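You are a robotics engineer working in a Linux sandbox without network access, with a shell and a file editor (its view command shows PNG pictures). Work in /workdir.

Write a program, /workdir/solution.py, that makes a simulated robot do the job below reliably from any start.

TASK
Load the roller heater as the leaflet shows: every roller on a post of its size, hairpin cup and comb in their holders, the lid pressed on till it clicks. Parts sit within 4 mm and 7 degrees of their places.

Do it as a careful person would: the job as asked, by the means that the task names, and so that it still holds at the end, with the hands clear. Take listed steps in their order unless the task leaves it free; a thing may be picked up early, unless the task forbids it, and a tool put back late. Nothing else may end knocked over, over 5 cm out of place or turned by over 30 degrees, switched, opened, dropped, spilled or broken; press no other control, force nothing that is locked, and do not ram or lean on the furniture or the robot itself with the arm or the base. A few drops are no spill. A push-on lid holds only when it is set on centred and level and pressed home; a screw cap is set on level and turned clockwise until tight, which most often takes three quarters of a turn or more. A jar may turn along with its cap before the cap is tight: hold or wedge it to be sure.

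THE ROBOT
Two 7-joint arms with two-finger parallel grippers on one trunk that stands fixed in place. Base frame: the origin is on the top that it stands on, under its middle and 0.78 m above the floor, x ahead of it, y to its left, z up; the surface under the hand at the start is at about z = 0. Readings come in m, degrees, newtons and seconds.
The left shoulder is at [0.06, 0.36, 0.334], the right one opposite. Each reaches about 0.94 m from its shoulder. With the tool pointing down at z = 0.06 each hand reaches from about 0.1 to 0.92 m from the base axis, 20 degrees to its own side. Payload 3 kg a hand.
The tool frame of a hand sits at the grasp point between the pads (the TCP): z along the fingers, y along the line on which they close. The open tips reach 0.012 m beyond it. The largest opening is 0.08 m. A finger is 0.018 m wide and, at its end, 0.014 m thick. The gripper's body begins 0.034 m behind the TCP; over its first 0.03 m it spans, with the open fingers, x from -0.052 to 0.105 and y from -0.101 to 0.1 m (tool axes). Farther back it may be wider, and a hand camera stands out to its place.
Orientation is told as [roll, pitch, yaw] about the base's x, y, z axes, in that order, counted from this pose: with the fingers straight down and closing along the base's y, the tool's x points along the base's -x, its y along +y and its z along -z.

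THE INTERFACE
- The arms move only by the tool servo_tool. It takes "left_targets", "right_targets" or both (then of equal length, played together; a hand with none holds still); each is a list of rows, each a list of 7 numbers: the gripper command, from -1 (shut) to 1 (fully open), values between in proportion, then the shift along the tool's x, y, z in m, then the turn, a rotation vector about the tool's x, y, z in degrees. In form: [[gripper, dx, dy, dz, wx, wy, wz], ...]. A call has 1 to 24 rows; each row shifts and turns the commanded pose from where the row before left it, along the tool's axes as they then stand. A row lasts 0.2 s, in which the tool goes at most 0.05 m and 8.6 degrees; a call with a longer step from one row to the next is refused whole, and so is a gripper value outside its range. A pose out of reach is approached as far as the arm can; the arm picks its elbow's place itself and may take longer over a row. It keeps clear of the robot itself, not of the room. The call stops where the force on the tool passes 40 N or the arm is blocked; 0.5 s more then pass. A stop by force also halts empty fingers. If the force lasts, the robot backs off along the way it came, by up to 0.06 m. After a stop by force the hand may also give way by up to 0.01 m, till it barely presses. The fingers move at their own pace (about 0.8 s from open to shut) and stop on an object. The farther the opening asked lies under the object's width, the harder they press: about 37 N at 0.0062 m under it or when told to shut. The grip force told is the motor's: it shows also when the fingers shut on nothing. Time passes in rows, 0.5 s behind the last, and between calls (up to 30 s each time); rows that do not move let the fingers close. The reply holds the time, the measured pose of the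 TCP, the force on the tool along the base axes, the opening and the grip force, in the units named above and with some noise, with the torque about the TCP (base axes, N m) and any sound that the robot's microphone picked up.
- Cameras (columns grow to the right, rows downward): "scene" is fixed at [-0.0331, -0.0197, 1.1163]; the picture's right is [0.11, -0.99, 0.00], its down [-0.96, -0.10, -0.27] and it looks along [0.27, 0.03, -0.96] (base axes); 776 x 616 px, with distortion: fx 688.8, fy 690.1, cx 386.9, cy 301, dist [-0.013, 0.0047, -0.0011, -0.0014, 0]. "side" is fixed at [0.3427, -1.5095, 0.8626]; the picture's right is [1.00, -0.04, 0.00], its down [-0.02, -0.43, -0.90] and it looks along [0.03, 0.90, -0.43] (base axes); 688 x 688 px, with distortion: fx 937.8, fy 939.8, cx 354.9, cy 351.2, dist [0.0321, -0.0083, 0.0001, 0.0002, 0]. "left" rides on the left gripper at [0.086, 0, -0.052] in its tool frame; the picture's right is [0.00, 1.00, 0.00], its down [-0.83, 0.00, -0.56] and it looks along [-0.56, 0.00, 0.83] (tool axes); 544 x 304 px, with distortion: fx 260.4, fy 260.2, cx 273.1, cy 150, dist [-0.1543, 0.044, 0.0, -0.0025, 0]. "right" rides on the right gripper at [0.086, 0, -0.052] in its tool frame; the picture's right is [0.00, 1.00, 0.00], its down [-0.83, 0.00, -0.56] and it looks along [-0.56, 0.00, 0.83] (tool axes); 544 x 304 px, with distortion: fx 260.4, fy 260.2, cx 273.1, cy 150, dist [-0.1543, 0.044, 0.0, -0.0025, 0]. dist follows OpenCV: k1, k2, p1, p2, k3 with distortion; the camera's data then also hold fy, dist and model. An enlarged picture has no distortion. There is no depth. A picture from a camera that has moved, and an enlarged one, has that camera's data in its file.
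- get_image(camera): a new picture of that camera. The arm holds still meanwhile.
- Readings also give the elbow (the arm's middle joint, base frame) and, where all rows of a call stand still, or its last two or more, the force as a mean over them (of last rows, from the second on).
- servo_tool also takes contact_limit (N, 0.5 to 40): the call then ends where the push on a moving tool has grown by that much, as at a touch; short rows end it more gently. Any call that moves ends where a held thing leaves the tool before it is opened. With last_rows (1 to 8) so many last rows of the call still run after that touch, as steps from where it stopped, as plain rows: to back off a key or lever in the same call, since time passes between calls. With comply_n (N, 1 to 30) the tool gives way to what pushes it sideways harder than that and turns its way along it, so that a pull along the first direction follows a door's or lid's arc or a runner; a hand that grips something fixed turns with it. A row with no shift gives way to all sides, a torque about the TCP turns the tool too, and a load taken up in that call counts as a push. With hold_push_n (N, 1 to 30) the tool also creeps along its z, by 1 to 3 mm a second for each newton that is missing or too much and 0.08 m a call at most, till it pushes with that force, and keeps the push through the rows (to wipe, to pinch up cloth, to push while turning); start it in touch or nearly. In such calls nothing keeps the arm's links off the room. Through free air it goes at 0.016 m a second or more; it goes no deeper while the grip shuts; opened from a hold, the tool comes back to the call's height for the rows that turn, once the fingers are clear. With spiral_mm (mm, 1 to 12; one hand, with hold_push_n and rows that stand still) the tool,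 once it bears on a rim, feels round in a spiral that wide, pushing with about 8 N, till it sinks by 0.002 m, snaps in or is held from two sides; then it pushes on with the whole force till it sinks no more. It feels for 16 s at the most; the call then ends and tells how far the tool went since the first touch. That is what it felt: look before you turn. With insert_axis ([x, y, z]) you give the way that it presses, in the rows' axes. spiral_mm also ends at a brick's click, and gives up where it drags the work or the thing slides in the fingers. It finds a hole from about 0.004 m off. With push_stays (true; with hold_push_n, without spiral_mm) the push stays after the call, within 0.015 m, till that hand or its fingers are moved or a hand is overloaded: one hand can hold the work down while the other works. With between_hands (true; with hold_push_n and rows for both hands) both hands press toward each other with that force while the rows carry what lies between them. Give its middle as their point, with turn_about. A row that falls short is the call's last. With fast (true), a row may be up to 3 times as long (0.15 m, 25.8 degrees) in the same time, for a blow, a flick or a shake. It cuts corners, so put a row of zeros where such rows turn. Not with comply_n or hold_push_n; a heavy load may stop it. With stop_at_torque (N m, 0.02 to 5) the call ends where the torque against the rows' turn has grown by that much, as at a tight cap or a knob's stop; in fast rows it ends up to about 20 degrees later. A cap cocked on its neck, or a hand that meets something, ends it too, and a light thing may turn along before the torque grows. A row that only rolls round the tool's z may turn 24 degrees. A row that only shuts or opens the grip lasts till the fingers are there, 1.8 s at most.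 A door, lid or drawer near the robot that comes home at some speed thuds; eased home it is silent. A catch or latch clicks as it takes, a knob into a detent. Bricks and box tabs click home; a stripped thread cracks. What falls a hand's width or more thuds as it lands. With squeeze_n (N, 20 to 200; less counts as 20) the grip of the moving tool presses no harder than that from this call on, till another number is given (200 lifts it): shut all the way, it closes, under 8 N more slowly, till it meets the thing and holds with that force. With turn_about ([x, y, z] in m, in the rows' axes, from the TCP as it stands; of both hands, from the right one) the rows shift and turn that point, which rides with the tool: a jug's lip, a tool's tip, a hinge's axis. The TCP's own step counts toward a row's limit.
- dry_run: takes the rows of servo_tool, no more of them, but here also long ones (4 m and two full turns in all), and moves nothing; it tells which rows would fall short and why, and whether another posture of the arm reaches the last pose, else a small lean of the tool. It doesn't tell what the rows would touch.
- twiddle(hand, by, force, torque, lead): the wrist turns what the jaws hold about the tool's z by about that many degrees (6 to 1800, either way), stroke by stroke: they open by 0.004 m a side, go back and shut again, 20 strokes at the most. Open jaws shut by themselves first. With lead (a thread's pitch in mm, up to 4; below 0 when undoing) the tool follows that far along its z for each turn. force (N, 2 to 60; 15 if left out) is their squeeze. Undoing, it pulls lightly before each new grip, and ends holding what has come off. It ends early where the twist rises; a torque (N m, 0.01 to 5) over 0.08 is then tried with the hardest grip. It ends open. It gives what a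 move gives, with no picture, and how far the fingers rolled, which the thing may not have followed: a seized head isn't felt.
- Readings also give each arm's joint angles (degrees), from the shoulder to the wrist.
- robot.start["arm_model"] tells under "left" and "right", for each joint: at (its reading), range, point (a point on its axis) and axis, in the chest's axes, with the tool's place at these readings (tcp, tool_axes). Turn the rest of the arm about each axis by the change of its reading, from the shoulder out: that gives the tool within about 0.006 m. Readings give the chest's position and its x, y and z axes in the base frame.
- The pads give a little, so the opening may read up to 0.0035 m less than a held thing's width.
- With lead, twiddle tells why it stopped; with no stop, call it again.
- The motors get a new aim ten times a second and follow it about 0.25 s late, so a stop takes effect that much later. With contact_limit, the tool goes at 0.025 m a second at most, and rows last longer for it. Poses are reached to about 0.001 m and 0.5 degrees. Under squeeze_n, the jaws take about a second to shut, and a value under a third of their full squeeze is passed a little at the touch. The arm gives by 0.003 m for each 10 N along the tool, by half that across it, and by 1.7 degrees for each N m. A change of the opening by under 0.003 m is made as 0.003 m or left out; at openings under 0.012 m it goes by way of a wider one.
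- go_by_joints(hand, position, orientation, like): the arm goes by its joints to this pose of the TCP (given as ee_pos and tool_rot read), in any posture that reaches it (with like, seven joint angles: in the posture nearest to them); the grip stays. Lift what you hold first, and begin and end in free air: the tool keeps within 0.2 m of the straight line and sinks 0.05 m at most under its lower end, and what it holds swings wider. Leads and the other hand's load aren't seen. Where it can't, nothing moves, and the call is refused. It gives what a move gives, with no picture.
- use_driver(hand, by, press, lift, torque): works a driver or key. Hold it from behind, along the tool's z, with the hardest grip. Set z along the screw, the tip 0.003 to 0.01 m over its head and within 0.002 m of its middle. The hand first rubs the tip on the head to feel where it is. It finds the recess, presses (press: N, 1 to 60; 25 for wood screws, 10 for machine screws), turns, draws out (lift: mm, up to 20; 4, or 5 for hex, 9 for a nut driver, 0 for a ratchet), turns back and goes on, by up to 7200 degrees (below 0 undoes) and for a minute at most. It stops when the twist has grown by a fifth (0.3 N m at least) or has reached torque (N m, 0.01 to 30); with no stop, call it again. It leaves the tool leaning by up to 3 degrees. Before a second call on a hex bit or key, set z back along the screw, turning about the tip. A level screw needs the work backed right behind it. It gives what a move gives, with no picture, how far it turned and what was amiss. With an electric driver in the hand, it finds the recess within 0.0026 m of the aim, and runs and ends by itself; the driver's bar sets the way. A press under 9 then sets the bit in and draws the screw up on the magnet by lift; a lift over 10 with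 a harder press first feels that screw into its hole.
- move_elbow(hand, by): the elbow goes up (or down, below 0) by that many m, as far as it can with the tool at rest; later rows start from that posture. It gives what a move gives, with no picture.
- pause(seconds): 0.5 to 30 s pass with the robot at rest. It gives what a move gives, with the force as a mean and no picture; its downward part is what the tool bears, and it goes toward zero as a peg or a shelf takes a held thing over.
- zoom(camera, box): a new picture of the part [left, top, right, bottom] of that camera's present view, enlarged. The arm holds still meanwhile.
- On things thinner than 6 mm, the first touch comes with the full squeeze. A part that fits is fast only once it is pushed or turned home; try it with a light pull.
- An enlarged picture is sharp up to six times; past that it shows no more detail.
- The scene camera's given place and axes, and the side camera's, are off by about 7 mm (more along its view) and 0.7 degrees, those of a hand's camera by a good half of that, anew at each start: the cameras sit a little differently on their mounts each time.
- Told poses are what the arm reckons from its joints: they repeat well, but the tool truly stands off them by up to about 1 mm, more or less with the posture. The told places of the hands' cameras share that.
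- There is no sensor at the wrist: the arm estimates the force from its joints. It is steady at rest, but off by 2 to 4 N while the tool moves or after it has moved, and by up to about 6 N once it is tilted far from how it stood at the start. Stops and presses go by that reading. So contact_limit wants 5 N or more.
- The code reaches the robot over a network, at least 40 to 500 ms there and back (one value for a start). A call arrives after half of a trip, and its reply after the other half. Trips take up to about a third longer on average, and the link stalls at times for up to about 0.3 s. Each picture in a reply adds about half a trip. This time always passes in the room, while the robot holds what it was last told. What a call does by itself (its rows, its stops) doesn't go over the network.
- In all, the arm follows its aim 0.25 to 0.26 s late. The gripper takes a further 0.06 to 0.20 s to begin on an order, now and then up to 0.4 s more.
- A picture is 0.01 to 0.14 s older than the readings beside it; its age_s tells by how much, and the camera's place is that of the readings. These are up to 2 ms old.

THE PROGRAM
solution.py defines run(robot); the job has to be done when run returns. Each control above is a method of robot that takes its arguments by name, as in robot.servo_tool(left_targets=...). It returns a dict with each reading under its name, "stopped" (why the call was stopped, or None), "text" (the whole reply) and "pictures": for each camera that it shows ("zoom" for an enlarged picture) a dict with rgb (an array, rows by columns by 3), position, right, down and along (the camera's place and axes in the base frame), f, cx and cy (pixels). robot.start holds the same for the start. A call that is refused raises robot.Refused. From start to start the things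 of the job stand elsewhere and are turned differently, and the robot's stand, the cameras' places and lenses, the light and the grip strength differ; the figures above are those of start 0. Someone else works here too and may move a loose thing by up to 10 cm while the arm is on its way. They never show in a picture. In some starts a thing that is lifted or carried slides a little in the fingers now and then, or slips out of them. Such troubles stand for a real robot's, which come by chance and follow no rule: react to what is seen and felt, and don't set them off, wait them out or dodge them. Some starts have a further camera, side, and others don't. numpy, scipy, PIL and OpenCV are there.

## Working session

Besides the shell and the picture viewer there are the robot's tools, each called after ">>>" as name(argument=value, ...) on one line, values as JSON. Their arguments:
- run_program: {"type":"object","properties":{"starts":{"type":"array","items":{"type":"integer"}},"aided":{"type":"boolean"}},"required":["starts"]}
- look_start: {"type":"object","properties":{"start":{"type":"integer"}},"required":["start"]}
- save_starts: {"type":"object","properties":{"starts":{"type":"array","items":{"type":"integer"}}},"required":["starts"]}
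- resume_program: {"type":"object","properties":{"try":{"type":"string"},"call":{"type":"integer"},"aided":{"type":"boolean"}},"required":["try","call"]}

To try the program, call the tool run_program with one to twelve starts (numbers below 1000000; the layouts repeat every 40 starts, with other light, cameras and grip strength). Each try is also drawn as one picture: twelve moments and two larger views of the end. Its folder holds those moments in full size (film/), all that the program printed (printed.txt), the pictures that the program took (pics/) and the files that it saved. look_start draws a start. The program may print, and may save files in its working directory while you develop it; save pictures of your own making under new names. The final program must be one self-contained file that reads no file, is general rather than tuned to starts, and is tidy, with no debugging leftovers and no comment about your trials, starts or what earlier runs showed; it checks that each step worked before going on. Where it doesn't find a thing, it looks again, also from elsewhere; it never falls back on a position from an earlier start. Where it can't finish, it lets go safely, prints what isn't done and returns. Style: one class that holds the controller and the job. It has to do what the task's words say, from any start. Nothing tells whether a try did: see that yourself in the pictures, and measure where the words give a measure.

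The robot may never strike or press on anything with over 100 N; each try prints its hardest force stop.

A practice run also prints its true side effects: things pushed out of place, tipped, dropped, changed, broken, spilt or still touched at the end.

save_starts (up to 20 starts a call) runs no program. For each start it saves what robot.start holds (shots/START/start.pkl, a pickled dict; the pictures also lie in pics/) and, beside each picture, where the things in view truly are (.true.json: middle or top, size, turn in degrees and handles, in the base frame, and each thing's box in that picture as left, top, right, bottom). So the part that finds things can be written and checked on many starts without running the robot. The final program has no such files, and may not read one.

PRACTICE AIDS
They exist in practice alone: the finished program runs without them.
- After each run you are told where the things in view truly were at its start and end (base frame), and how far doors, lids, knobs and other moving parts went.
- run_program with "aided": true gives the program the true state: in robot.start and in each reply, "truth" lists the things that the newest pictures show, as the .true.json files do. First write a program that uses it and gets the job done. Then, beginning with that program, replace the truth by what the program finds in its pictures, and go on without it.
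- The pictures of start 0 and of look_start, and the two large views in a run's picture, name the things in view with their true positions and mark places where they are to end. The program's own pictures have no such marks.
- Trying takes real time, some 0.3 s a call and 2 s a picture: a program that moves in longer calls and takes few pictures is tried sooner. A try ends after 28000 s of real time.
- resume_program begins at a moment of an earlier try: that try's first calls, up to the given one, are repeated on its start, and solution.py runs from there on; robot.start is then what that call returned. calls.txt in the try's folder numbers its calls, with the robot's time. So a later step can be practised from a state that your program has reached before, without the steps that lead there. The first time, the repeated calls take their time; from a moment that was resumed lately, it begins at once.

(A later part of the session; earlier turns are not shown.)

View /workdir/runs/022_start214/film.png

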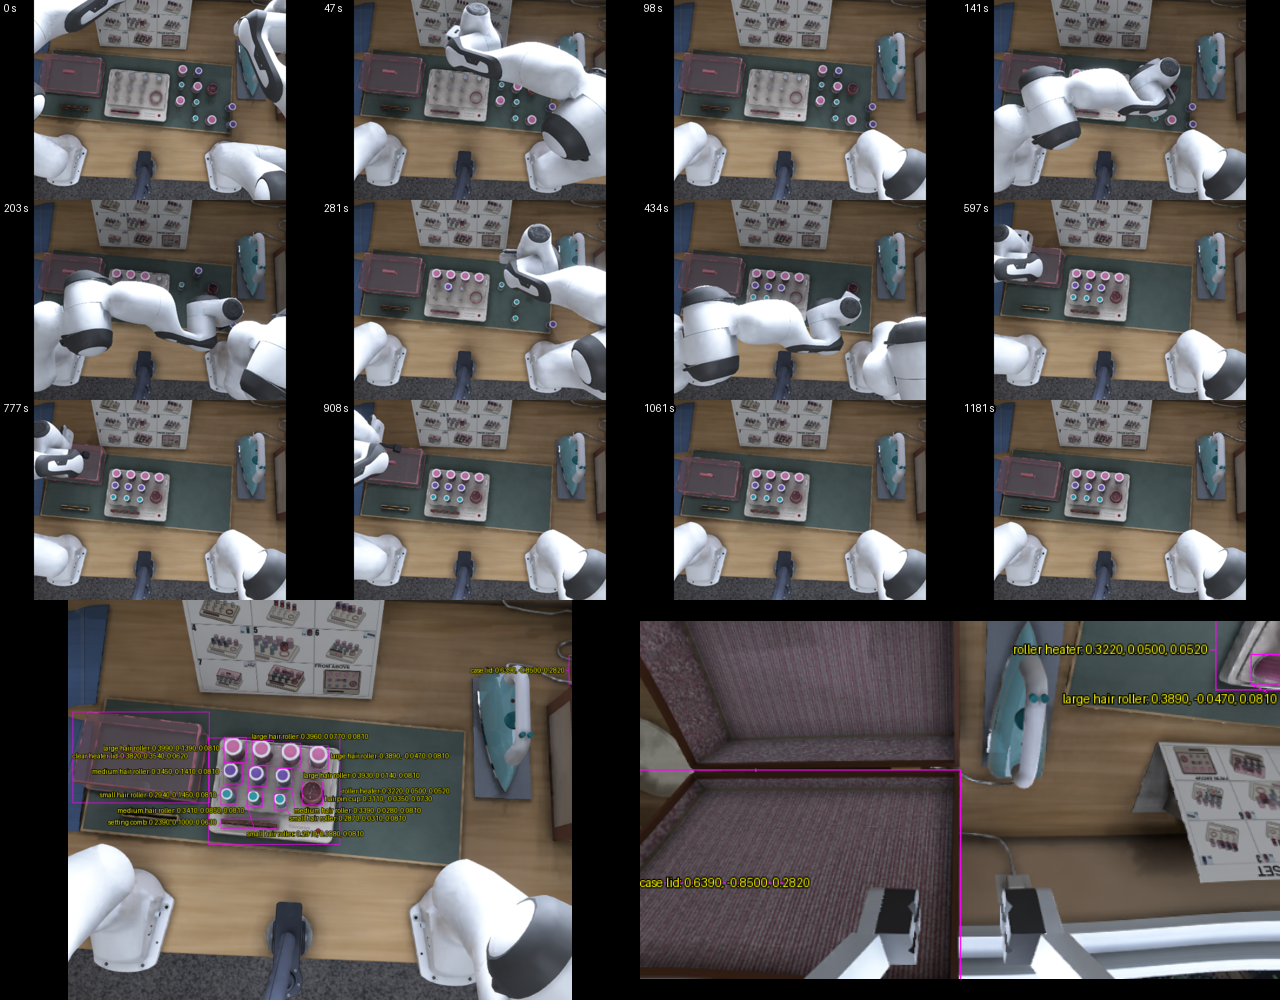

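```bash
cd /workdir && wc -l src/*.py && cat src/a_head.py
```

```text
  394 src/a_head.py
  217 src/b_vision.py
  294 src/c_motion.py
  166 src/d_plan.py
  328 src/e_sight.py
  208 src/f_job.py
 1607 total
"""Load the roller heater: rollers on their posts, cup and comb in their holders, lid pressed on."""
from contextlib import suppress
from itertools import product
from types import SimpleNamespace

import cv2
import numpy as np
from numpy.linalg import inv, norm
from scipy.ndimage import gaussian_filter1d, uniform_filter
from scipy.sparse.csgraph import dijkstra
from scipy.spatial.distance import cdist
from scipy.spatial.transform import Rotation

HANDS = ("right", "left")
OTHER = {"right": "left", "left": "right"}
X, Y, Z = np.eye(3)
DOWN = np.diag([-1.0, 1.0, -1.0, 1.0])
PARKS = np.radians([[heading, -25, 0, 115, 0, 90, -35] for heading in (-35, -80, -125, 0)])
PARK = PARKS[0]
READY = np.radians([20, -15, 0, 140, 0, 50, -10])
LENS, GAZE = np.array([0.086, 0, -0.052]), np.array([-0.5, 0, 0.866])
NATURAL = np.radians([[-60, -50, -55, 0, -90, -180, -180], [110, 70, 55, 180, 90, 180, 180]])
EFFORT = np.array([0.3, 0.3, 0.7, 0.1, 0.9, 0.2, 0.3])
MAST = np.array([(0, 0, 0.03, 0.055), (0.055, 0, 0.1, 0.03), (0, 0, 0.1, 0.035)]
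                + [(0.03 - 0.3 * z, 0, z, 0.03) for z in np.arange(0.14, 0.7, 0.04)])

# Sizes in m. A thing's frame sits in the middle of its body, with z toward its top.
HALF = {
    "large": np.array([0.020, 0.020, 0.031]),
    "medium": np.array([0.016, 0.016, 0.031]),
    "small": np.array([0.0125, 0.0125, 0.031]),
    "cup": np.array([0.0225, 0.0225, 0.023]),
    "comb": np.array([0.0025, 0.060, 0.020]),
    "lid": np.array([0.083, 0.131, 0.0425]),
}
ROLLERS = ("large", "medium", "small")
FLAT = ("comb", "lid")
SQUEEZE = {"cup": 25}
RELEASE = {"cup": (0, 0.005), "comb": (0, 0.003, 0.006), "lid": (0,)}
ENTRY = {"cup": 0.012, "comb": 0.014, "lid": 0.075}
# Where a part is tried when it catches on its seat's rim, in steps of its play there.
PLAY = {"cup": 0.0022, "comb": 0.0018}
FEELING = np.array([(0, 0), (0, 1), (0, -1), (1, 0), (-1, 0), (0, 2), (0, -2),
                    (1, 1), (-1, -1), (1, -1), (-1, 1), (0, 3), (0, -3)])
# Turns about a lying roller's axis and heights over that axis at which it may be taken.
ROLLS = ((0, 0.001), (0, 0.006), (12, 0.004), (-12, 0.004), (12, 0.009), (-12, 0.009))
HANDLE = np.array([0.007, 0.030, 0.010])
CARRY_HEIGHT = 0.128
TIME_LIMIT = 2000
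PASSING_COST, DETOUR_COST, EASY = 3, 6, 7.5
MAT, MAT_TOP, MAT_RIM = np.array([0.161, 0.440]), 0.009, 0.002

# The heater's frame sits in the middle of its foot, with x toward the large posts.
BASE = np.array([0.110, 0.140, 0.034])
DECK_AT, DECK = np.array([0.022, 0.0]), np.array([0.0785, 0.1265, 0.041])
POST_TOP, RING_TOP, SLOT_TOP = 0.085, 0.053, 0.048
POST_RADIUS = {"large": 0.012, "medium": 0.009, "small": 0.0063}
SEATS = {
    "large": [(0.072, y, 0.041) for y in (0.093, 0.031, -0.031, -0.093)],
    "medium": [(0.018, y, 0.041) for y in (0.093, 0.036, -0.021)],
    "small": [(-0.033, y, 0.041) for y in (0.093, 0.036, -0.021)],
    "cup": [(-0.008, -0.086, 0.041)],
    "comb": [(-0.086, 0.045, 0.034)],
    "lid": [(0.022, 0.0, 0.034)],
}


class Setback(Exception):
    """A step did not go as planned; the job looks again and starts that step anew."""


# ---------------------------------------------------------------- geometry

def turn(axis, angle):
    """Rotation matrices about a unit axis, for one angle or an array of them."""
    k = np.cross(np.eye(3), axis)
    angle = np.asarray(angle, float)[..., None, None]
    return np.eye(3) + np.sin(angle) * k + (1 - np.cos(angle)) * (k @ k)


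def apply(rot, vec):
    return (rot @ vec[..., None])[..., 0]


def back(rot):
    return rot.swapaxes(-1, -2)


def dot(a, b):
    return (a * b).sum(-1)


def unit(vec):
    return vec / (norm(vec, axis=-1, keepdims=True) + 1e-12)


def pose(place, rot=np.eye(3)):
    out = np.eye(4)
    out[:3, :3], out[:3, 3] = rot, place
    return out


def spun(degrees, axis=Z):
    return pose(np.zeros(3), turn(axis, np.radians(degrees)))


def moved(frame, shift):
    return pose(shift) @ frame


def place_points(frame, points):
    return np.asarray(points) @ back(frame[..., :3, :3]) + frame[..., None, :3, 3]


def rotvec(rot):
    return Rotation.from_matrix(rot).as_rotvec()


def apart(a, b):
    """Distance in m and angle in degrees between two frames."""
    return norm(a[:3, 3] - b[:3, 3]), np.degrees(norm(rotvec(a[:3, :3].T @ b[:3, :3])))


def between(a, b, part):
    rot = a[:3, :3] @ Rotation.from_rotvec(part * rotvec(a[:3, :3].T @ b[:3, :3])).as_matrix()
    return pose(a[:3, 3] + part * (b[:3, 3] - a[:3, 3]), rot)


def along_axis(place, axis):
    """A frame with z along the axis and y level."""
    side = unit(np.cross(Z, axis)) if abs(axis[2]) < 0.999 else Y
    side = unit(side - axis * (side @ axis))
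    return pose(place, np.column_stack([np.cross(side, axis), side, axis]))


def gap(centres, radii, solids):
    """Least distance from each set of spheres to the solids (frame, half sizes, whether round)."""
    least = np.full(centres.shape[:-2], 1.0)
    for frame, half, is_round in solids:
        d = np.abs((centres - frame[:3, 3]) @ frame[:3, :3])
        if is_round:
            d[..., 0], d[..., 1] = np.hypot(d[..., 0], d[..., 1]), -1.0
        d -= half
        out = np.maximum(d, 0)
        least = np.minimum(least, (np.sqrt(dot(out, out)) + np.minimum(d.max(-1), 0) - radii).min(-1))
    return least


def tightness(room):
    """The cost of passing things so closely."""
    return 250 * np.maximum(0, 0.012 - room) + 700 * np.maximum(0, 0.005 - room)


def sphere_gap(centres, radii, others, other_radii):
    d = cdist(centres.reshape(-1, 3), others) - other_radii
    return (d.min(1).reshape(centres.shape[:-1]) - radii).min(-1)


def hand_spheres(opening):
    """The gripper with its camera and fingers as spheres (x, y, z, radius) in the tool's frame."""
    body = [(x, y, -0.045, 0.010) for x in (-0.01, 0.01) for y in np.linspace(-0.091, 0.091, 14)]
    body += [(0, y, -0.076, 0.028) for y in np.linspace(-0.074, 0.074, 8)]
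    body += [(-0.041, y, z, 0.012) for y in (-0.008, 0.008) for z in (-0.057, -0.073)]
    body += [(0.0935, 0, -0.066, 0.021), (0.066, 0, -0.075, 0.01), (0.046, 0, -0.08, 0.01)]
    body += [(x, side * y, z, radius) for x in (-0.017, 0.017) for side in (-1, 1)
             for y, z, radius in ((0.04, -0.125, 0.024), (0.072, -0.12, 0.017))]
    finger = ((0.007, 0.006), (0.008, -0.002), (0.012, -0.010), (0.018, -0.019), (0.021, -0.028))
    body += [(x, side * (opening / 2 + y), z, 0.0065) for x in (-0.004, 0.004) for side in (-1, 1) for y, z in finger]
    return np.array(body)


def thing_spheres(kind):
    half = HALF[kind]
    radius = min(half.min(), 0.02)
    steps = [np.linspace(radius - h, h - radius, int(np.ceil((h - radius) / max(radius, 0.005))) + 1) for h in half]
    return np.array([(*at, radius) for at in product(*steps)])


def placed_spheres(kind, frame):
    balls = thing_spheres(kind)
    return np.column_stack([place_points(frame, balls[:, :3]), balls[:, 3]])


def thing_solids(kind, frame):
    solids = [(frame, HALF[kind], kind not in FLAT)]
    if kind == "lid":
        solids.append((frame @ pose(Z * (HALF[kind][2] + HANDLE[2])), HANDLE, False))
    return solids


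def settled(kind, grip):
    """A thing's frame in the tool's once the jaws have squared and centred it."""
    flat = kind in FLAT
    axis = grip[:3, 0] if flat else grip[:3, 2]
    wanted = np.sign(axis[1]) * Y if flat or abs(axis[1]) > 0.7 else unit(axis * [1, 0, 1])
    return pose(grip[:3, 3] * [1, 0, 1], Rotation.align_vectors([wanted], [axis])[0].as_matrix() @ grip[:3, :3])


def block(frame, at, half_x, half_y, top, is_round=False):
    """A solid that rises from the frame's plane."""
    return frame @ pose([at[0], at[1], top / 2]), np.array([half_x, half_y, top / 2]), is_round


def heater_solids(frame):
    solids = [block(frame, (0, 0), *BASE), block(frame, DECK_AT, *DECK),
              block(frame, SEATS["cup"][0], 0.028, 0.028, RING_TOP, True),
              block(frame, SEATS["comb"][0], 0.007, 0.064, SLOT_TOP)]
    return solids + [block(frame, seat, radius, radius, POST_TOP, True)
                     for kind, radius in POST_RADIUS.items() for seat in SEATS[kind]]


# ---------------------------------------------------------------- grasps, as tool poses in a thing's frame

def span(kind, grasp):
    """The width of a thing between the fingers."""
    if kind == "lid":
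        return 2 * HANDLE[0]
    return 2 * HALF[kind][2 if abs(grasp[2, 1]) > 0.7 else 0]


def top_grasps(kind):
    """Grasps at a thing's top, each with its cost."""
    top, leans = HALF[kind][2], range(-60, 61, 12)
    if kind == "lid":
        return [(pose((top + 0.0145) * Z) @ spun(spin) @ DOWN, 0) for spin in (90, 270)]
    if kind == "comb":
        return [(pose(-top * Z) @ spun(roll, Y) @ pose([0, offset, 2 * top - 0.003]) @ spun(spin) @ DOWN @ spun(lean, Y),
                 30 * abs(offset) + abs(roll) / 5 + abs(lean) / 20)
                for offset, roll, spin, lean in product(np.linspace(-0.052, 0.052, 7), (0, 8, -8), (90, 270), leans)]
    return [(pose((top - 0.011) * Z) @ spun(spin) @ DOWN @ spun(lean, Y), abs(lean) / 15)
            for spin, lean in product(range(0, 360, 15), leans)]


def from_above(kind, frame, rise=0.001):
    """The tool straight over the middle of a lying roller, closing across it."""
    up = unit(frame[2, :3] * [1, 1, 0])
    return pose(max(rise, 0.0165 - HALF[kind][0]) * up, np.column_stack([Z, np.cross(-up, Z), -up]))


def grasps_on(kind, frame):
    """Grasps from above on a thing as it stands or lies."""
    if frame[2, 2] > 0.7:
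        return top_grasps(kind)
    if frame[2, 2] < -0.7:
        return [(spun(180, X) @ grasp, cost) for grasp, cost in top_grasps(kind)]
    return [(pose(offset * Z) @ spun(roll) @ from_above(kind, frame, rise) @ spun(lean, Y) @ spun(flip),
             abs(lean) / 40 + abs(roll) / 12 + 200 * rise)
            for offset, (roll, rise), flip, lean in product((-0.019, -0.012, 0, 0.019), ROLLS, (0, 180), range(-45, 46, 9))]


def lengthwise_grasps(kind, frame):
    """Grasps across the end faces of a lying roller, good only for setting it down elsewhere."""
    if abs(frame[2, 2]) > 0.7:
        return []
    return [(from_above(kind, frame, rise) @ spun(spin) @ spun(lean, Y), DETOUR_COST + 2 + abs(lean) / 40 + 100 * rise)
            for rise, spin, lean in product((0.001, 0.007), (90, 270), range(-45, 46, 9))]


def viewpoint(target, distance, spin, lean):
    """A tool pose from which the hand's camera looks at the target."""
    return pose(target) @ spun(spin) @ DOWN @ spun(lean, Y) @ pose(-LENS - distance * GAZE)


def takeovers(kind, grasp):
    """Top grasps for a second hand that stay clear of the first one's grasp, each with its cost."""
    if kind in ("cup", "lid") or abs(grasp[2, 1]) > 0.7:
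        return []
    top, first, second = HALF[kind][2], hand_spheres(span(kind, grasp)), hand_spheres(2 * HALF[kind][0] + 0.016)
    places = [pose([0, y, top - 0.003]) for y in (0, 0.02, -0.02)] if kind == "comb" else [pose((top - 0.009) * Z)]
    spins = (90, 270) if kind == "comb" else range(0, 360, 30)
    tops, leans = zip(*[(place @ spun(spin) @ DOWN @ spun(lean, Y), lean)
                        for place, spin, lean in product(places, spins, (0, 12, -12))])
    room = sphere_gap(place_points(np.array(tops), second[:, :3]), second[:, 3],
                      place_points(grasp, first[:, :3]), first[:, 3])
    return [(top, 300 * max(0, 0.016 - free) + abs(lean) / 10) for top, lean, free in zip(tops, leans, room) if free > 0.005]


# ---------------------------------------------------------------- the arms

def make_arm(start, hand):
    """Joint axes of an arm in the base frame, and spheres that cover its links."""
    model, chest, origin = start["arm_model"][hand], np.array(start["chest axes"]), np.array(start["chest position"])
    arm = SimpleNamespace(q0=np.radians(model["at"]), limits=np.radians(model["range"]),
                          points=np.array(model["point"]) @ chest + origin, axes=unit(np.array(model["axis"]) @ chest))
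    arm.tool = pose(np.array(model["tcp"]) @ chest + origin,
                    Rotation.from_matrix((np.array(model["tool_axes"]) @ chest).T).as_matrix())
    shoulder, _, upper, elbow, wrist, _, flange = arm.points
    # The arms are mirror images; these three axes are made to point toward the other arm.
    a2, a4, a6 = arm.axes[1::2] * -np.sign(shoulder[1])
    ahead = arm.tool[:3, 2]
    fore = arm.axes[4] * np.sign(arm.axes[4] @ (wrist - elbow))
    flange = flange + ahead * (ahead @ (wrist - flange))
    foot = shoulder * [1, 1, 0]
    rods = [(0, foot + 0.04 * Z - 0.085 * X, foot + 0.04 * Z - 0.01 * X, 0.085), (0, foot + 0.1 * Z, shoulder, 0.06),
            (1, shoulder - 0.16 * Z, shoulder - 0.075 * a2, 0.055),
            (2, shoulder - 0.07 * a2, shoulder + 0.07 * a2, 0.06), (2, shoulder, upper, 0.06),
            (3, elbow - 0.06 * a4, elbow + 0.06 * a4, 0.06), (4, wrist - 0.384 * fore, wrist - 0.22 * fore, 0.06),
            (5, wrist - 0.2 * fore + 0.04 * a6, wrist - 0.08 * fore + 0.085 * a6, 0.042),
            (5, wrist + 0.08 * a6, wrist, 0.05), (6, wrist, flange, 0.048),
            (6, flange - 0.04 * ahead, flange + 0.08 * ahead, 0.045)]
    balls = [(link, a + t * (b - a), radius) for link, a, b, radius in rods
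             for t in np.linspace(0, 1, int(np.ceil(norm(b - a) / 0.045)) + 1)]
    arm.link, arm.centres, arm.radii = (np.array(column) for column in zip(*balls))
    return arm


def link_frames(arm, q):
    frames = [np.broadcast_to(np.eye(4), q.shape[:-1] + (4, 4))]
    for i in range(7):
        step = frames[0].copy()
        step[..., :3, :3] = turn(arm.axes[i], q[..., i] - arm.q0[i])
        step[..., :3, 3] = arm.points[i] - step[..., :3, :3] @ arm.points[i]
        frames.append(frames[-1] @ step)
    return np.stack(frames, -3)


def tool_pose(arm, q):
    return link_frames(arm, q)[..., 7, :, :] @ arm.tool


def follow(arm, q, goal):
    """The postures passed when the tool goes straight to the goal with the least joint motion."""
    begin = tool_pose(arm, q)
    distance, angle = apart(begin, goal)
    path = [q]
    for part in np.linspace(0, 1, int(max(distance / 0.02, angle / 6)) + 2)[1:]:
        aim = between(begin, goal, part)
        for _ in range(3):
            frames = link_frames(arm, q)
            now = frames[7] @ arm.tool
            axes = apply(frames[:7, :3, :3], arm.axes)
            levers = now[:3, 3] - apply(frames[:7, :3, :3], arm.points) - frames[:7, :3, 3]
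            jacobian = np.hstack([np.cross(axes, levers), axes]).T
            error = np.r_[aim[:3, 3] - now[:3, 3], rotvec(aim[:3, :3] @ now[:3, :3].T)]
            q = q + jacobian.T @ np.linalg.solve(jacobian @ jacobian.T + 1e-5 * np.eye(6), error)
        if limit_room(arm, q) < 0.03 or np.abs(q - path[-1]).max() > 0.2:
            return None
        path.append(q)


def limit_room(arm, q):
    return np.minimum(q - arm.limits[:, 0], arm.limits[:, 1] - q).min(-1)


def effort(arm, q):
    """How awkward postures are."""
    return np.abs(q - READY) @ EFFORT + 4 * np.maximum(0, 0.25 - limit_room(arm, q))


def swing(axis, a, b):
    """The angle about the axis that takes a toward b."""
    a, b = (v - axis * dot(v, axis)[..., None] for v in (a, b))
    return np.arctan2(dot(axis, np.cross(a, b)), dot(a, b))


def two_swings(outer, inner, a, b, sign):
    """The angles about two crossing axes that take a to b; not a number where there are none."""
    k, normal = outer @ inner, np.cross(outer, inner)
    alpha = (k * dot(inner, a) - dot(outer, b)) / (k * k - 1)
    beta = (k * dot(outer, b) - dot(inner, a)) / (k * k - 1)
    rest = (dot(a, a) - alpha ** 2 - beta ** 2 - 2 * alpha * beta * k) / (normal @ normal)
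    gamma = sign * np.sqrt(np.where(rest >= 0, rest, np.nan))
    middle = alpha[..., None] * outer + beta[..., None] * inner + gamma[..., None] * normal
    return swing(outer, middle, b), swing(inner, a, middle)


def postures(arm, goal):
    """The natural postures that put the tool at the goal, sampled along the last joint."""
    shoulder, _, _, elbow, wrist, _, flange = arm.points
    d7 = np.linspace(arm.limits[6, 0] + 0.12, arm.limits[6, 1] - 0.12, 64) - arm.q0[6]
    rot, undo = goal[:3, :3] @ arm.tool[:3, :3].T, turn(arm.axes[6], -d7)
    wrist_rot = rot @ undo
    reach = shoulder - goal[:3, 3] - (undo @ (wrist - flange) + flange - arm.tool[:3, 3]) @ rot.T
    fore, upper = wrist - elbow, shoulder - elbow
    cosine = (fore @ fore + upper @ upper - dot(reach, reach)) / (2 * norm(fore) * norm(upper))
    bend = swing(arm.axes[3], fore, upper)
    d4 = bend - np.sign(bend) * np.arccos(np.where(np.abs(cosine) <= 1, cosine, np.nan))
    elbow_rot = turn(arm.axes[3], d4)
    found = []
    for wrist_sign, shoulder_sign in product((1, -1), repeat=2):
        d5, d6 = two_swings(arm.axes[4], arm.axes[5], apply(back(wrist_rot), reach), back(elbow_rot) @ upper - fore,
                            wrist_sign)
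        whole = wrist_rot @ back(elbow_rot @ turn(arm.axes[4], d5) @ turn(arm.axes[5], d6))
        d1, d2 = two_swings(arm.axes[0], arm.axes[1], np.tile(arm.axes[2], (len(d7), 1)), whole @ arm.axes[2],
                            shoulder_sign)
        rest = back(turn(arm.axes[0], d1) @ turn(arm.axes[1], d2)) @ whole
        found.append(np.column_stack([d1, d2, swing(arm.axes[2], arm.axes[1], rest @ arm.axes[1]), d4, d5, d6, d7]))
    middle = arm.limits.mean(1)
    q = (np.vstack(found) + arm.q0 - middle + np.pi) % (2 * np.pi) - np.pi + middle
    q = q[np.isfinite(q).all(1)]
    return q[(limit_room(arm, q) > 0.05) & ((q > NATURAL[0]) & (q < NATURAL[1])).all(1)]
```

```bash
cd /workdir && cat src/c_motion.py src/d_plan.py
```

```text
class RollerLoader:
    """Finds the heater and its parts, plans clear arm motions and loads the parts one by one."""

    def __init__(self, robot):
        self.robot = robot
        self.state = dict(robot.start)
        self.arms = {hand: make_arm(robot.start, hand) for hand in HANDS}
        self.feet = [block(np.eye(4), arm.points[0], 0.077, 0.077, 0.12, True) for arm in self.arms.values()]
        self.feet.append(block(np.eye(4), (0, 0), 0.055, 0.055, 0.12, True))
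        self.opening = {hand: 0.08 for hand in HANDS}
        self.aim = {hand: self.tool(hand) for hand in HANDS}
        self.load = {hand: None for hand in HANDS}
        self.mounts = {camera: np.eye(4) for camera in ("scene", *HANDS)}
        self.whites = {camera: np.ones(3) for camera in self.mounts}
        self.heater = None
        self.mat = None
        self.things = []
        self.prepared = False
        self.written_off = 0
        self.setbacks = 0
        self.attempt = None
        self.failures = []
        self.clicked = False
        self.random = np.random.default_rng(0)

    # ------------------------------------------------------------ readings and plain moves

    def joints(self, hand):
        return np.radians(self.state[hand + "_joint angles"])

    def tool(self, hand):
        rot = Rotation.from_euler("xyz", self.state[hand + "_tool_rot"], degrees=True).as_matrix()
        return pose(self.state[hand + "_ee_pos"], rot) @ DOWN

    def width(self, hand):
        return self.state[hand + "_gripper_width"]

    def call(self, control, **arguments):
        try:
            reply = getattr(self.robot, control)(**arguments)
        except self.robot.Refused as refusal:
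            raise Setback(f"{control} was refused: {refusal}") from None
        self.state.update(reply)
        self.clicked |= any("heard" in line and ("snap" in line or "click" in line)
                            for line in reply["text"].splitlines())
        return reply

    def rows(self, hand, goal, step):
        """Rows that take the tool straight to the goal."""
        grip = float(np.clip(self.opening[hand] / 0.04 - 1, -1, 1))
        distance, angle = apart(self.aim[hand], goal)
        aims = [between(self.aim[hand], goal, part) for part in np.linspace(0, 1, int(max(distance / step, angle / 6)) + 2)]
        changes = [inv(a) @ b for a, b in zip(aims, aims[1:])]
        return [[grip, *change[:3, 3].tolist(), *np.degrees(rotvec(change[:3, :3])).tolist()] for change in changes]

    def note_aim(self, hand, aim, play):
        """Keeps track of the commanded pose after a move, and checks that the load is still held."""
        distance, angle = apart(self.tool(hand), aim)
        self.aim[hand] = aim if distance < play and angle < 2.5 else self.tool(hand)
        self.check_load(hand)

    def servo(self, hand, goal, step=0.025, **options):
        """Moves the tool straight to the goal; tells why it stopped, or None."""
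        begin, rows, stopped = self.aim[hand], self.rows(hand, goal, step), None
        while rows and not stopped:
            stopped = self.call("servo_tool", **{hand + "_targets": rows[:24]}, **options)["stopped"]
            rows = rows[24:]
        if stopped:
            way, gone = (end[:3, 3] - begin[:3, 3] for end in (goal, self.tool(hand)))
            goal = between(begin, goal, np.clip(way @ gone / (way @ way + 1e-12), 0, 1))
        self.note_aim(hand, goal, 0.002 if stopped else 0.004)
        return stopped

    def move(self, hand, goal, step=0.025, **options):
        """A straight move that has to arrive."""
        stopped = self.servo(hand, goal, step, **options)
        distance, angle = apart(self.tool(hand), goal)
        if stopped or distance > 0.004 or angle > 2.5:
            raise Setback(f"the {hand} hand ended {distance * 1000:.0f} mm from its goal ({stopped})")

    def grip(self, hand, opening, **options):
        if abs(opening - self.opening[hand]) > 1e-4:
            self.opening[hand] = opening
            self.servo(hand, self.aim[hand], **options)

    def reachable(self, hand, goal):
        return "fall short" not in self.call("dry_run", **{hand + "_targets": self.rows(hand, goal, 0.04)})["text"]

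    # ------------------------------------------------------------ clearance

    def height_at(self, spots):
        """The height of the table, the mat or the heater under the spots."""
        heights = np.zeros(spots.shape[:-1])
        for frame, half, _ in [(self.mat, np.r_[MAT, 0], False), *heater_solids(self.heater)[:2]]:
            over = (np.abs((spots - frame[:3, 3]) @ frame[:3, :2]) < half[:2]).all(-1)
            heights = np.where(over, frame[2, 3] + half[2], heights)
        return heights

    def surroundings(self):
        """The leaflet that leans back behind the mat, and the iron and the open case beside it."""
        sheet = self.mat @ pose([0.185, 0, -MAT_TOP]) @ spun(15, Y) @ pose([0.05, 0, 0.13])
        return [(sheet, np.array([0.05, 0.5, 0.145]), False), block(self.mat, (0.11, -0.6), 0.15, 0.135, 0.08),
                block(self.mat, (0.13, -0.6), 0.13, 0.1, 0.155), block(self.mat, (0.1, -0.8), 0.25, 0.18, 0.2),
                block(self.mat, (0.3, -0.9), 0.1, 0.28, 0.46), block(self.mat, (0.65, 0), 0.2, 2.0, 1.5)]

    def solids(self, without=()):
        """Everything that stands in the room, but for the given things and what the hands hold."""
        if self.heater is None:
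            return [block(np.eye(4), (1.15, 0), 1.0, 2.0, 0.3)]
        beside = any(self.height_at(thing.frame[:3, 3]) == 0 for thing in without)
        without = [*without, *(load.thing for load in self.load.values() if load)]
        solids = heater_solids(self.heater)
        for thing in self.things:
            if not any(thing is other for other in without):
                solids += thing_solids(thing.kind, thing.frame)
        # What a thing is taken from is sunk a little, so that the fingers may come close to it.
        solids += [(pose([0, 0, -1.008]), np.array([3.0, 3.0, 1.0]), False),
                   (moved(self.mat, ((MAT_RIM if beside else -0.008) - 0.05) * Z), np.r_[MAT, 0.05], False)]
        return solids + self.surroundings()

    def body(self, hand, q, opening, load=None):
        """Spheres over the arm, the hand and its load: centres, radii and the links they ride on."""
        arm = self.arms[hand]
        frames = link_frames(arm, q)
        balls = hand_spheres(opening)
        riders = np.full(len(balls), 7)
        if load:
            extra = placed_spheres(load.thing.kind, load.grip)
            balls = np.vstack([balls, extra])
            riders = np.r_[riders, np.full(len(extra), 8)]
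        links = frames[..., arm.link, :, :]
        centres = np.concatenate([apply(links[..., :3, :3], arm.centres) + links[..., :3, 3],
                                  place_points(frames[..., 7, :, :] @ arm.tool, balls[:, :3])], -2)
        return centres, np.r_[arm.radii, balls[:, 3]], np.r_[arm.link, riders]

    def guarded(self, centres, radii):
        """Below zero where the robot would refuse to bring a hand so near to its own feet."""
        room = gap(centres, radii, self.feet) - 0.031
        return np.where(room > 0, 1.0, room)

    def clearance(self, hand, q, solids, load=None, opening=None, mates=None, bare=False):
        """For each posture of the other arm and each of this one, the least gap to the room and to the robot.

        With bare, the hand's own gap to the room is left to the caller."""
        other = OTHER[hand]
        centres, radii, link = self.body(hand, q, self.opening[hand] if opening is None else opening, load)
        outer, end, upper = link >= 3, link >= 6, (link == 1) | (link == 2)
        exposed = outer & (link < 7) if bare else outer
        own = norm(centres[:, end, None] - centres[:, None, upper], axis=-1) - radii[end, None] - radii[upper]
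        least = np.min([gap(centres[:, exposed], radii[exposed], solids), own.min((1, 2)) - 0.01,
                        self.guarded(centres[:, link == 7], radii[link == 7]),
                        sphere_gap(centres[:, outer], radii[outer], MAST[:, :3], MAST[:, 3] + 0.01),
                        sphere_gap(centres[:, end], radii[end], centres[0, link == 0], radii[link == 0] + 0.005)], 0)
        gaps = []
        for mate in [self.joints(other)] if mates is None else mates:
            others, sizes, links = self.body(other, mate, 0.04)
            sizes = sizes + np.select([links == 0, links < 7], [0.01, 0.025], -0.005)
            gaps.append(np.minimum(least, sphere_gap(centres[:, outer], radii[outer], others, sizes)))
        return np.array(gaps)

    def hand_gap(self, tools, opening, solids):
        balls = hand_spheres(opening)
        centres, radii = place_points(tools, balls[:, :3]), balls[:, 3]
        return np.min([gap(centres, radii, solids), sphere_gap(centres, radii, MAST[:, :3], MAST[:, 3]),
                       self.guarded(centres, radii)], 0)

    def approach(self, hand, goal, above, solids, mates, limit=np.inf):
        """The best posture from which the tool goes straight from above to the goal, with one for the other arm."""
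        arm, best = self.arms[hand], None
        q = postures(arm, goal) if limit > 0.5 else np.empty((0, 7))
        q = q[effort(arm, q) < limit]
        if not len(q):
            return None
        q = q[np.argsort(effort(arm, q))[:30]]
        strain, room = effort(arm, q), self.clearance(hand, q, solids, None, 0.04, mates, True).max(0)
        cost = strain + 50 * np.maximum(0, 0.03 - room)
        for i in [i for i in np.argsort(cost) if room[i] > 0][:9:2]:
            path = follow(arm, q[i], above) if cost[i] < limit else None
            if path is None:
                continue
            rooms = self.clearance(hand, path, solids, None, 0.04, mates, True).min(1)
            costs = strain[i] + 50 * np.maximum(0, 0.03 - rooms) + 0.3 * (np.arange(len(mates)) > 0)
            k = np.where(rooms > 0, costs, np.inf).argmin()
            if rooms[k] > 0 and costs[k] < limit:
                best = SimpleNamespace(hand=hand, goal=goal, above=above, q=path[-1], low=q[i], mate=mates[k],
                                       cost=costs[k], room=rooms[k])
                limit = best.cost - 0.3
        return best

    # ------------------------------------------------------------ moves through free air

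    def route(self, hand, goal, margin):
        """Postures by which the arm gets to the goal posture and keeps a margin to everything, or None."""
        arm, load, solids = self.arms[hand], self.load[hand], self.solids()
        ends = np.array([self.joints(hand), goal])
        slack = self.clearance(hand, ends, solids, load)[0] - 0.002
        if slack[1] < -0.008:
            return None
        level = load and load.thing.kind in ("cup", "lid")
        play = min(0.02, limit_room(arm, ends[0]) - 0.01)

        def clear(q):
            need = np.minimum(margin, (slack + 2 * margin * cdist(q, ends)).min(1))
            free = (self.clearance(hand, q, solids, load)[0] >= need) & (limit_room(arm, q) > play)
            return free & ((tool_pose(arm, q) @ load.grip)[:, 2, 2] > np.cos(np.radians(20))) if level else free

        def passable(a, b):
            return clear(np.linspace(a, b, int(np.abs(b - a).max() / 0.04) + 2)).all()

        if passable(*ends):
            return [goal]
        stops = [READY]
        for q, shift in product([*ends, ends.mean(0)], (0.04, 0.08, 0.14)):
            tool = tool_pose(arm, q)
            paths = (follow(arm, q, aim) for aim in (moved(tool, shift * Z), tool @ pose(-shift * Z)))
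            stops += [path[-1] for path in paths if path is not None]
        mixes = self.random.dirichlet(np.full(len(stops), 0.15), 150) @ np.array(stops)
        stops = np.vstack([stops, mixes + self.random.normal(0, 1, (150, 7)) * np.linspace(0, 0.5, 150)[:, None]])
        stops = np.vstack([ends, stops[clear(stops)]])
        lengths, checked = cdist(stops, stops) + 0.4, set()
        for _ in range(600):
            before = dijkstra(lengths, indices=1, return_predecessors=True)[1]
            path = [0]
            while before[path[-1]] >= 0:
                path.append(before[path[-1]])
            if len(path) == 1:
                break
            for a, b in sorted(set(zip(path, path[1:])) - checked, key=min):
                if not passable(stops[a], stops[b]):
                    lengths[a, b] = lengths[b, a] = np.inf
                    break
                checked.add((a, b))
            else:
                return list(stops[path[1:]])
        return None

    def swing_to(self, hand, end):
        """Goes straight by the joints to a posture; tells whether the robot took that on."""
        trace = tool_pose(self.arms[hand], np.linspace(self.joints(hand), end, 15))
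        aim, trace = trace[-1], trace[:, :3, 3]
        bulge = norm(trace - np.linspace(trace[0], trace[-1], 15), axis=1).max()
        if bulge > 0.17 or trace[:, 2].min() < min(trace[0, 2], trace[-1, 2]) - 0.04:
            return False
        angles = Rotation.from_matrix((aim @ DOWN)[:3, :3]).as_euler("xyz", degrees=True)
        try:
            stopped = self.call("go_by_joints", hand=hand, position=aim[:3, 3].tolist(), orientation=angles.tolist(),
                                like=np.degrees(end).tolist())["stopped"]
        except Setback:
            return False
        self.note_aim(hand, aim, 0 if stopped else 0.01)
        if stopped or apart(self.tool(hand), aim)[0] > 0.01:
            raise Setback(f"the {hand} arm was stopped on its way ({stopped})")
        return True

    def leg(self, hand, begin, end):
        """One leg of a route. If the robot declines it, it is halved, and once it is short, steered by the tool."""
        if self.swing_to(hand, end):
            return
        if np.abs(end - begin).max() > 0.25:
            self.leg(hand, begin, (begin + end) / 2)
            self.leg(hand, (begin + end) / 2, end)
        else:
            self.move(hand, tool_pose(self.arms[hand], end))

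    def travel(self, hand, goal):
        if np.abs(goal - self.joints(hand)).max() <= 0.03:
            return
        stops = self.route(hand, goal, 0.02) or self.route(hand, goal, 0.006)
        if not stops:
            raise Setback(f"no clear way for the {hand} arm")
        for stop in stops:
            self.leg(hand, self.joints(hand), stop)

    def arrange(self, hand, goal, mate):
        """Brings the other arm to the posture mate and then this one to its goal."""
        other = OTHER[hand]
        if np.abs(mate - self.joints(other)).max() > 0.03:
            beside = norm((self.tool(hand)[:3, 3] - self.arms[other].points[0])[:2]) < 0.3
            if beside or self.clearance(other, np.linspace(self.joints(other), mate, 20), []).min() < 0.01:
                self.travel(hand, READY)
            self.travel(other, mate)
        self.travel(hand, goal)

    def begin(self, plan):
        """Takes the arms to where a plan starts."""
        self.attempt = plan
        self.arrange(plan.hand, plan.q, plan.mate)

    def check_load(self, hand):
        load = self.load[hand]
        if load and self.width(hand) < 0.5 * load.width:
            self.load[hand] = None
            raise Setback(f"the {load.thing.kind} part slipped out of the {hand} hand")

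    # ------------------------------------------------------------ planning grasps and placings

    def best_way(self, hands, tools, costs, opening, solids, heights, least_gap):
        """The best way to bring a hand straight down to one of the tool poses, or None.

        Ways like those that have failed are put last."""
        tools, best, bar = np.array(tools), None, np.inf
        room = np.min([self.hand_gap(moved(tools, lift * Z), opening, solids) for lift in (0, 0.01, 0.025, 0.05)], 0)
        costs = costs + tightness(room)
        ranks = np.repeat(costs[:, None], len(hands), 1)
        for failure in self.failures:
            unlike = ((((tools - failure.goal)[:, :3]) / [0.8, 0.8, 0.8, 0.05]) ** 2).sum((1, 2))
            ranks += np.outer(4 * np.exp(-unlike), [hand == failure.hand for hand in hands])
        order = [divmod(k, len(hands)) for k in np.argsort(ranks, None, "stable") if room[k // len(hands)] > least_gap]
        for i, h in order[:500]:
            for lower, height in enumerate(heights):
                above, rank = moved(tools[i], height * Z), ranks[i, h] + 0.5 * lower
                mates = [self.joints(OTHER[hands[h]]), *PARKS] if self.load[hands[h]] else PARKS
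                plan = self.approach(hands[h], tools[i], above, solids, mates, bar - rank)
                if plan:
                    best, bar = plan, plan.cost + rank - 0.2
                    best.index, best.gap, best.cost = i, room[i], plan.cost + costs[i]
                    break
        return best

    def pick(self, thing, grasps, without=()):
        """The best way to take the thing with one of the grasps, or None."""
        if not grasps:
            return None
        frames, costs = (np.array(column) for column in zip(*grasps))
        tools, opening = thing.frame @ frames, span(thing.kind, frames[0]) + 0.016
        tips = place_points(tools, [(0.009 * x, (opening / 2 + 0.014) * y, 0.012) for x, y in product((-1, 1), repeat=2)])
        fit = ((tips[..., 2] - self.height_at(tips)).min(1) > 0.002) & (np.abs(tools[:, 2, 1]) < 0.25)
        frames, solids = frames[fit], self.solids([thing, *without])
        plan = self.best_way(HANDS, tools[fit], costs[fit], opening, solids, (0.11, 0.075, 0.05), 0.002) if fit.any() else None
        if plan:
            plan.thing, plan.grasp, plan.opening, plan.clear_of = thing, frames[plan.index], opening, None
        return plan

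    def seat_frame(self, kind, index):
        return self.heater @ pose(np.add(SEATS[kind][index], HALF[kind][2] * Z))

    def free_seats(self, kind):
        taken = {thing.seat for thing in self.things if thing.kind == kind}
        return [index for index in range(len(SEATS[kind])) if index not in taken]

    def seat_choices(self, kind, grip):
        """Free seats, turns and heights of release for a held thing, with the tool's poses and their costs."""
        spins = (0, 180) if kind in FLAT else range(0, 360, 15)
        lean = np.degrees(np.arccos(np.clip(-grip[2, 2], -1, 1)))
        choices = list(product(self.free_seats(kind), spins, RELEASE.get(kind, (0, 0.012)))) if lean < 52 else []
        tools = [moved(self.seat_frame(kind, seat), lift * Z) @ spun(spin) @ inv(grip) for seat, spin, lift in choices]
        return choices, np.array(tools), np.array([0.5 * seat + 250 * lift + lean / 12 for seat, _, lift in choices])

    def seating(self, hand):
        """The best way to bring what the hand holds to a free seat, or None."""
        thing, grip = self.load[hand].thing, self.load[hand].grip
        choices, tools, costs = self.seat_choices(thing.kind, grip)
        height = CARRY_HEIGHT - MAT_TOP - SEATS[thing.kind][0][2]
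        opening = self.load[hand].breadth + 0.006
        plan = choices and self.best_way([hand], tools, costs, opening, self.solids(), (height,), 0.001)
        if plan:
            plan.seat, plan.spin, plan.lift = choices[plan.index]
        return plan

    def rated_grasps(self, thing):
        """Grasps with the cost of what follows: going to the seat, passing the thing on, or setting it down."""
        kind, solids, extras, rated = thing.kind, self.solids([thing]), {}, []
        for grasp, cost in grasps_on(kind, thing.frame):
            grip = settled(kind, inv(grasp))
            key = tuple(np.round(grip[:3, 2:], 3).ravel())
            if key not in extras:
                _, tools, costs = self.seat_choices(kind, grip)
                room = self.hand_gap(tools, span(kind, grasp) + 0.006, solids) if len(tools) else costs
                extras[key] = min([*(costs + tightness(room))[room > 0.003],
                                   *(PASSING_COST + extra for _, extra in takeovers(kind, inv(grip))),
                                   np.inf if kind in FLAT else DETOUR_COST])
            if extras[key] < np.inf:
                rated.append((grasp, cost + extras[key]))
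        return rated

    def choose(self, things):
        """A way to take one of the things, or else to take away something that is in the way."""
        choices = [(thing, self.rated_grasps(thing)) for thing in things]
        choices += [(thing, lengthwise_grasps(thing.kind, thing.frame)) for thing in things]
        best = None
        for thing, grasps in choices:
            plan = self.pick(thing, grasps)
            if plan and plan.cost < EASY:
                return plan
            best = plan if plan and (not best or plan.cost < best.cost) else best
        for (thing, grasps), other in product(choices, self.things):
            near = apart(thing.frame, other.frame)[0] < 0.1 + HALF[other.kind][0]
            if near and other.seat is None and other is not thing and other.kind != "comb":
                extra = PASSING_COST if other.kind == "lid" else DETOUR_COST
                wanted = self.pick(thing, grasps, [other])
                if wanted and (not best or wanted.cost + extra < best.cost):
                    plan = self.pick(other, grasps_on(other.kind, other.frame))
                    if plan:
                        best, plan.clear_of, plan.cost = plan, wanted, wanted.cost + extra
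        if not best:
            raise Setback(f"no way to take the {things[0].kind} part")
        return best

    def meeting(self, giver):
        """The best postures of both arms for passing the load to the other hand, or None."""
        taker, solids = OTHER[giver], self.solids()
        grasp = inv(self.load[giver].grip)
        tops = sorted(takeovers(self.load[giver].thing.kind, grasp), key=lambda top: top[1])[:8]
        choices, best = [], None
        for top, extra in tops * (240 // max(len(tops), 1)):
            # The two tools form a V, which is headed, tilted and placed at random.
            up = -unit(grasp[:3, 2] + top[:3, 2] - 0.05 * grasp[:3, 0])
            side = unit(np.cross(up, grasp[:3, 2] - top[:3, 2]))
            vee = pose(np.zeros(3), np.column_stack([np.cross(side, up), side, up]))
            x, y, z, heading, tilt, roll = self.random.uniform([-0.07, -0.15, 0.18, 0, -30, -15],
                                                               [0.02, 0.15, 0.26, 360, 30, 15])
            frame = pose([self.mat[0, 3] + x, y, z]) @ spun(heading) @ spun(tilt, Y) @ spun(roll, X) @ inv(vee)
            if self.hand_gap(frame @ np.array([grasp, top]), 0.05, solids).min() > 0.02:
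                strains = [effort(self.arms[hand], postures(self.arms[hand], frame @ tool)).min(initial=99)
                           for hand, tool in ((giver, grasp), (taker, top))]
                choices.append((sum(strains) + extra, extra, frame, top))
        for bound, extra, frame, top in sorted(choices, key=lambda choice: choice[0])[:100]:
            if bound > (best.cost - 0.3 if best else 99):
                break
            offer = self.approach(giver, frame @ grasp, frame @ grasp @ pose(-0.07 * Z), solids, [PARK])
            take = offer and self.approach(taker, frame @ top, frame @ top @ pose(-0.07 * Z), solids, [offer.low])
            if take and (not best or offer.cost + take.cost + extra < best.cost):
                ways_out = [self.clearance(a.hand, np.linspace(a.q, PARK, 30), solids, None, 0.05, [b.low]).min()
                            for a, b in ((offer, take), (take, offer))]
                if min(ways_out) > 0.01:
                    best = SimpleNamespace(offer=offer, take=take, top=top, cost=offer.cost + take.cost + extra)
        return best

    def resting(self, hand, lying):
        """The best way to stand or lay the load on a free part of the mat, or None."""
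        load, solids = self.load[hand], self.solids()
        kind, old = load.thing.kind, load.thing.frame
        up = -unit(load.grip[2, :3] * [1, 1, 0])
        rest = np.array([Z, np.cross(up, Z), up]) if lying else turn(Z, np.arctan2(old[1, 0], old[0, 0]))
        height = HALF[kind][0 if lying else 2]
        spots = np.array([pose(spot, rest) for spot in place_points(self.mat, list(product(
            np.linspace(-0.105, 0.09, 14), np.linspace(-0.39, 0.39, 40), [height])))])
        balls = thing_spheres(kind)
        centres = place_points(spots, balls[:, :3])
        room = gap(centres, balls[:, 3], [solid for solid in solids if solid[0][2, 3] > 0])
        room = np.minimum(room, gap(centres, balls[:, 3], self.feet) - 0.05)
        room[(np.abs(place_points(inv(self.mat), centres)[..., :2]) > MAT).any((1, 2))] = 0
        if load.clear_of:
            wanted = hand_spheres(load.clear_of.opening)
            for tool in (load.clear_of.goal, moved(load.clear_of.goal, 0.04 * Z)):
                room = np.minimum(room, sphere_gap(centres, balls[:, 3], place_points(tool, wanted[:, :3]), wanted[:, 3]))
        costs = 4 * norm(spots[:, :3, 3] - old[:3, 3], axis=1) - 60 * np.minimum(room, 0.02 if kind == "lid" else 0.08)
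        best = [i for i in np.argsort(costs) if room[i] > 0.008][:60]
        if not best:
            return None
        spins = [0] if kind == "lid" else range(0, 360, 30)
        frames = np.array([pose(spots[i, :3, 3]) @ spun(spin) @ pose((0, 0, 0), spots[i, :3, :3])
                           for i in best for spin in spins])
        costs = np.repeat(costs[best], len(spins))
        if lying:
            again = frames @ pose(-0.019 * Z) @ from_above(kind, frames[0])
            costs = costs + tightness(self.hand_gap(again, 2 * height + 0.016, solids))
        heights = (0.03,) if kind == "lid" else (0.08, 0.05)
        return self.best_way([hand], frames @ inv(load.grip), costs, min(0.08, load.breadth + 0.012), solids, heights, 0.002)
```

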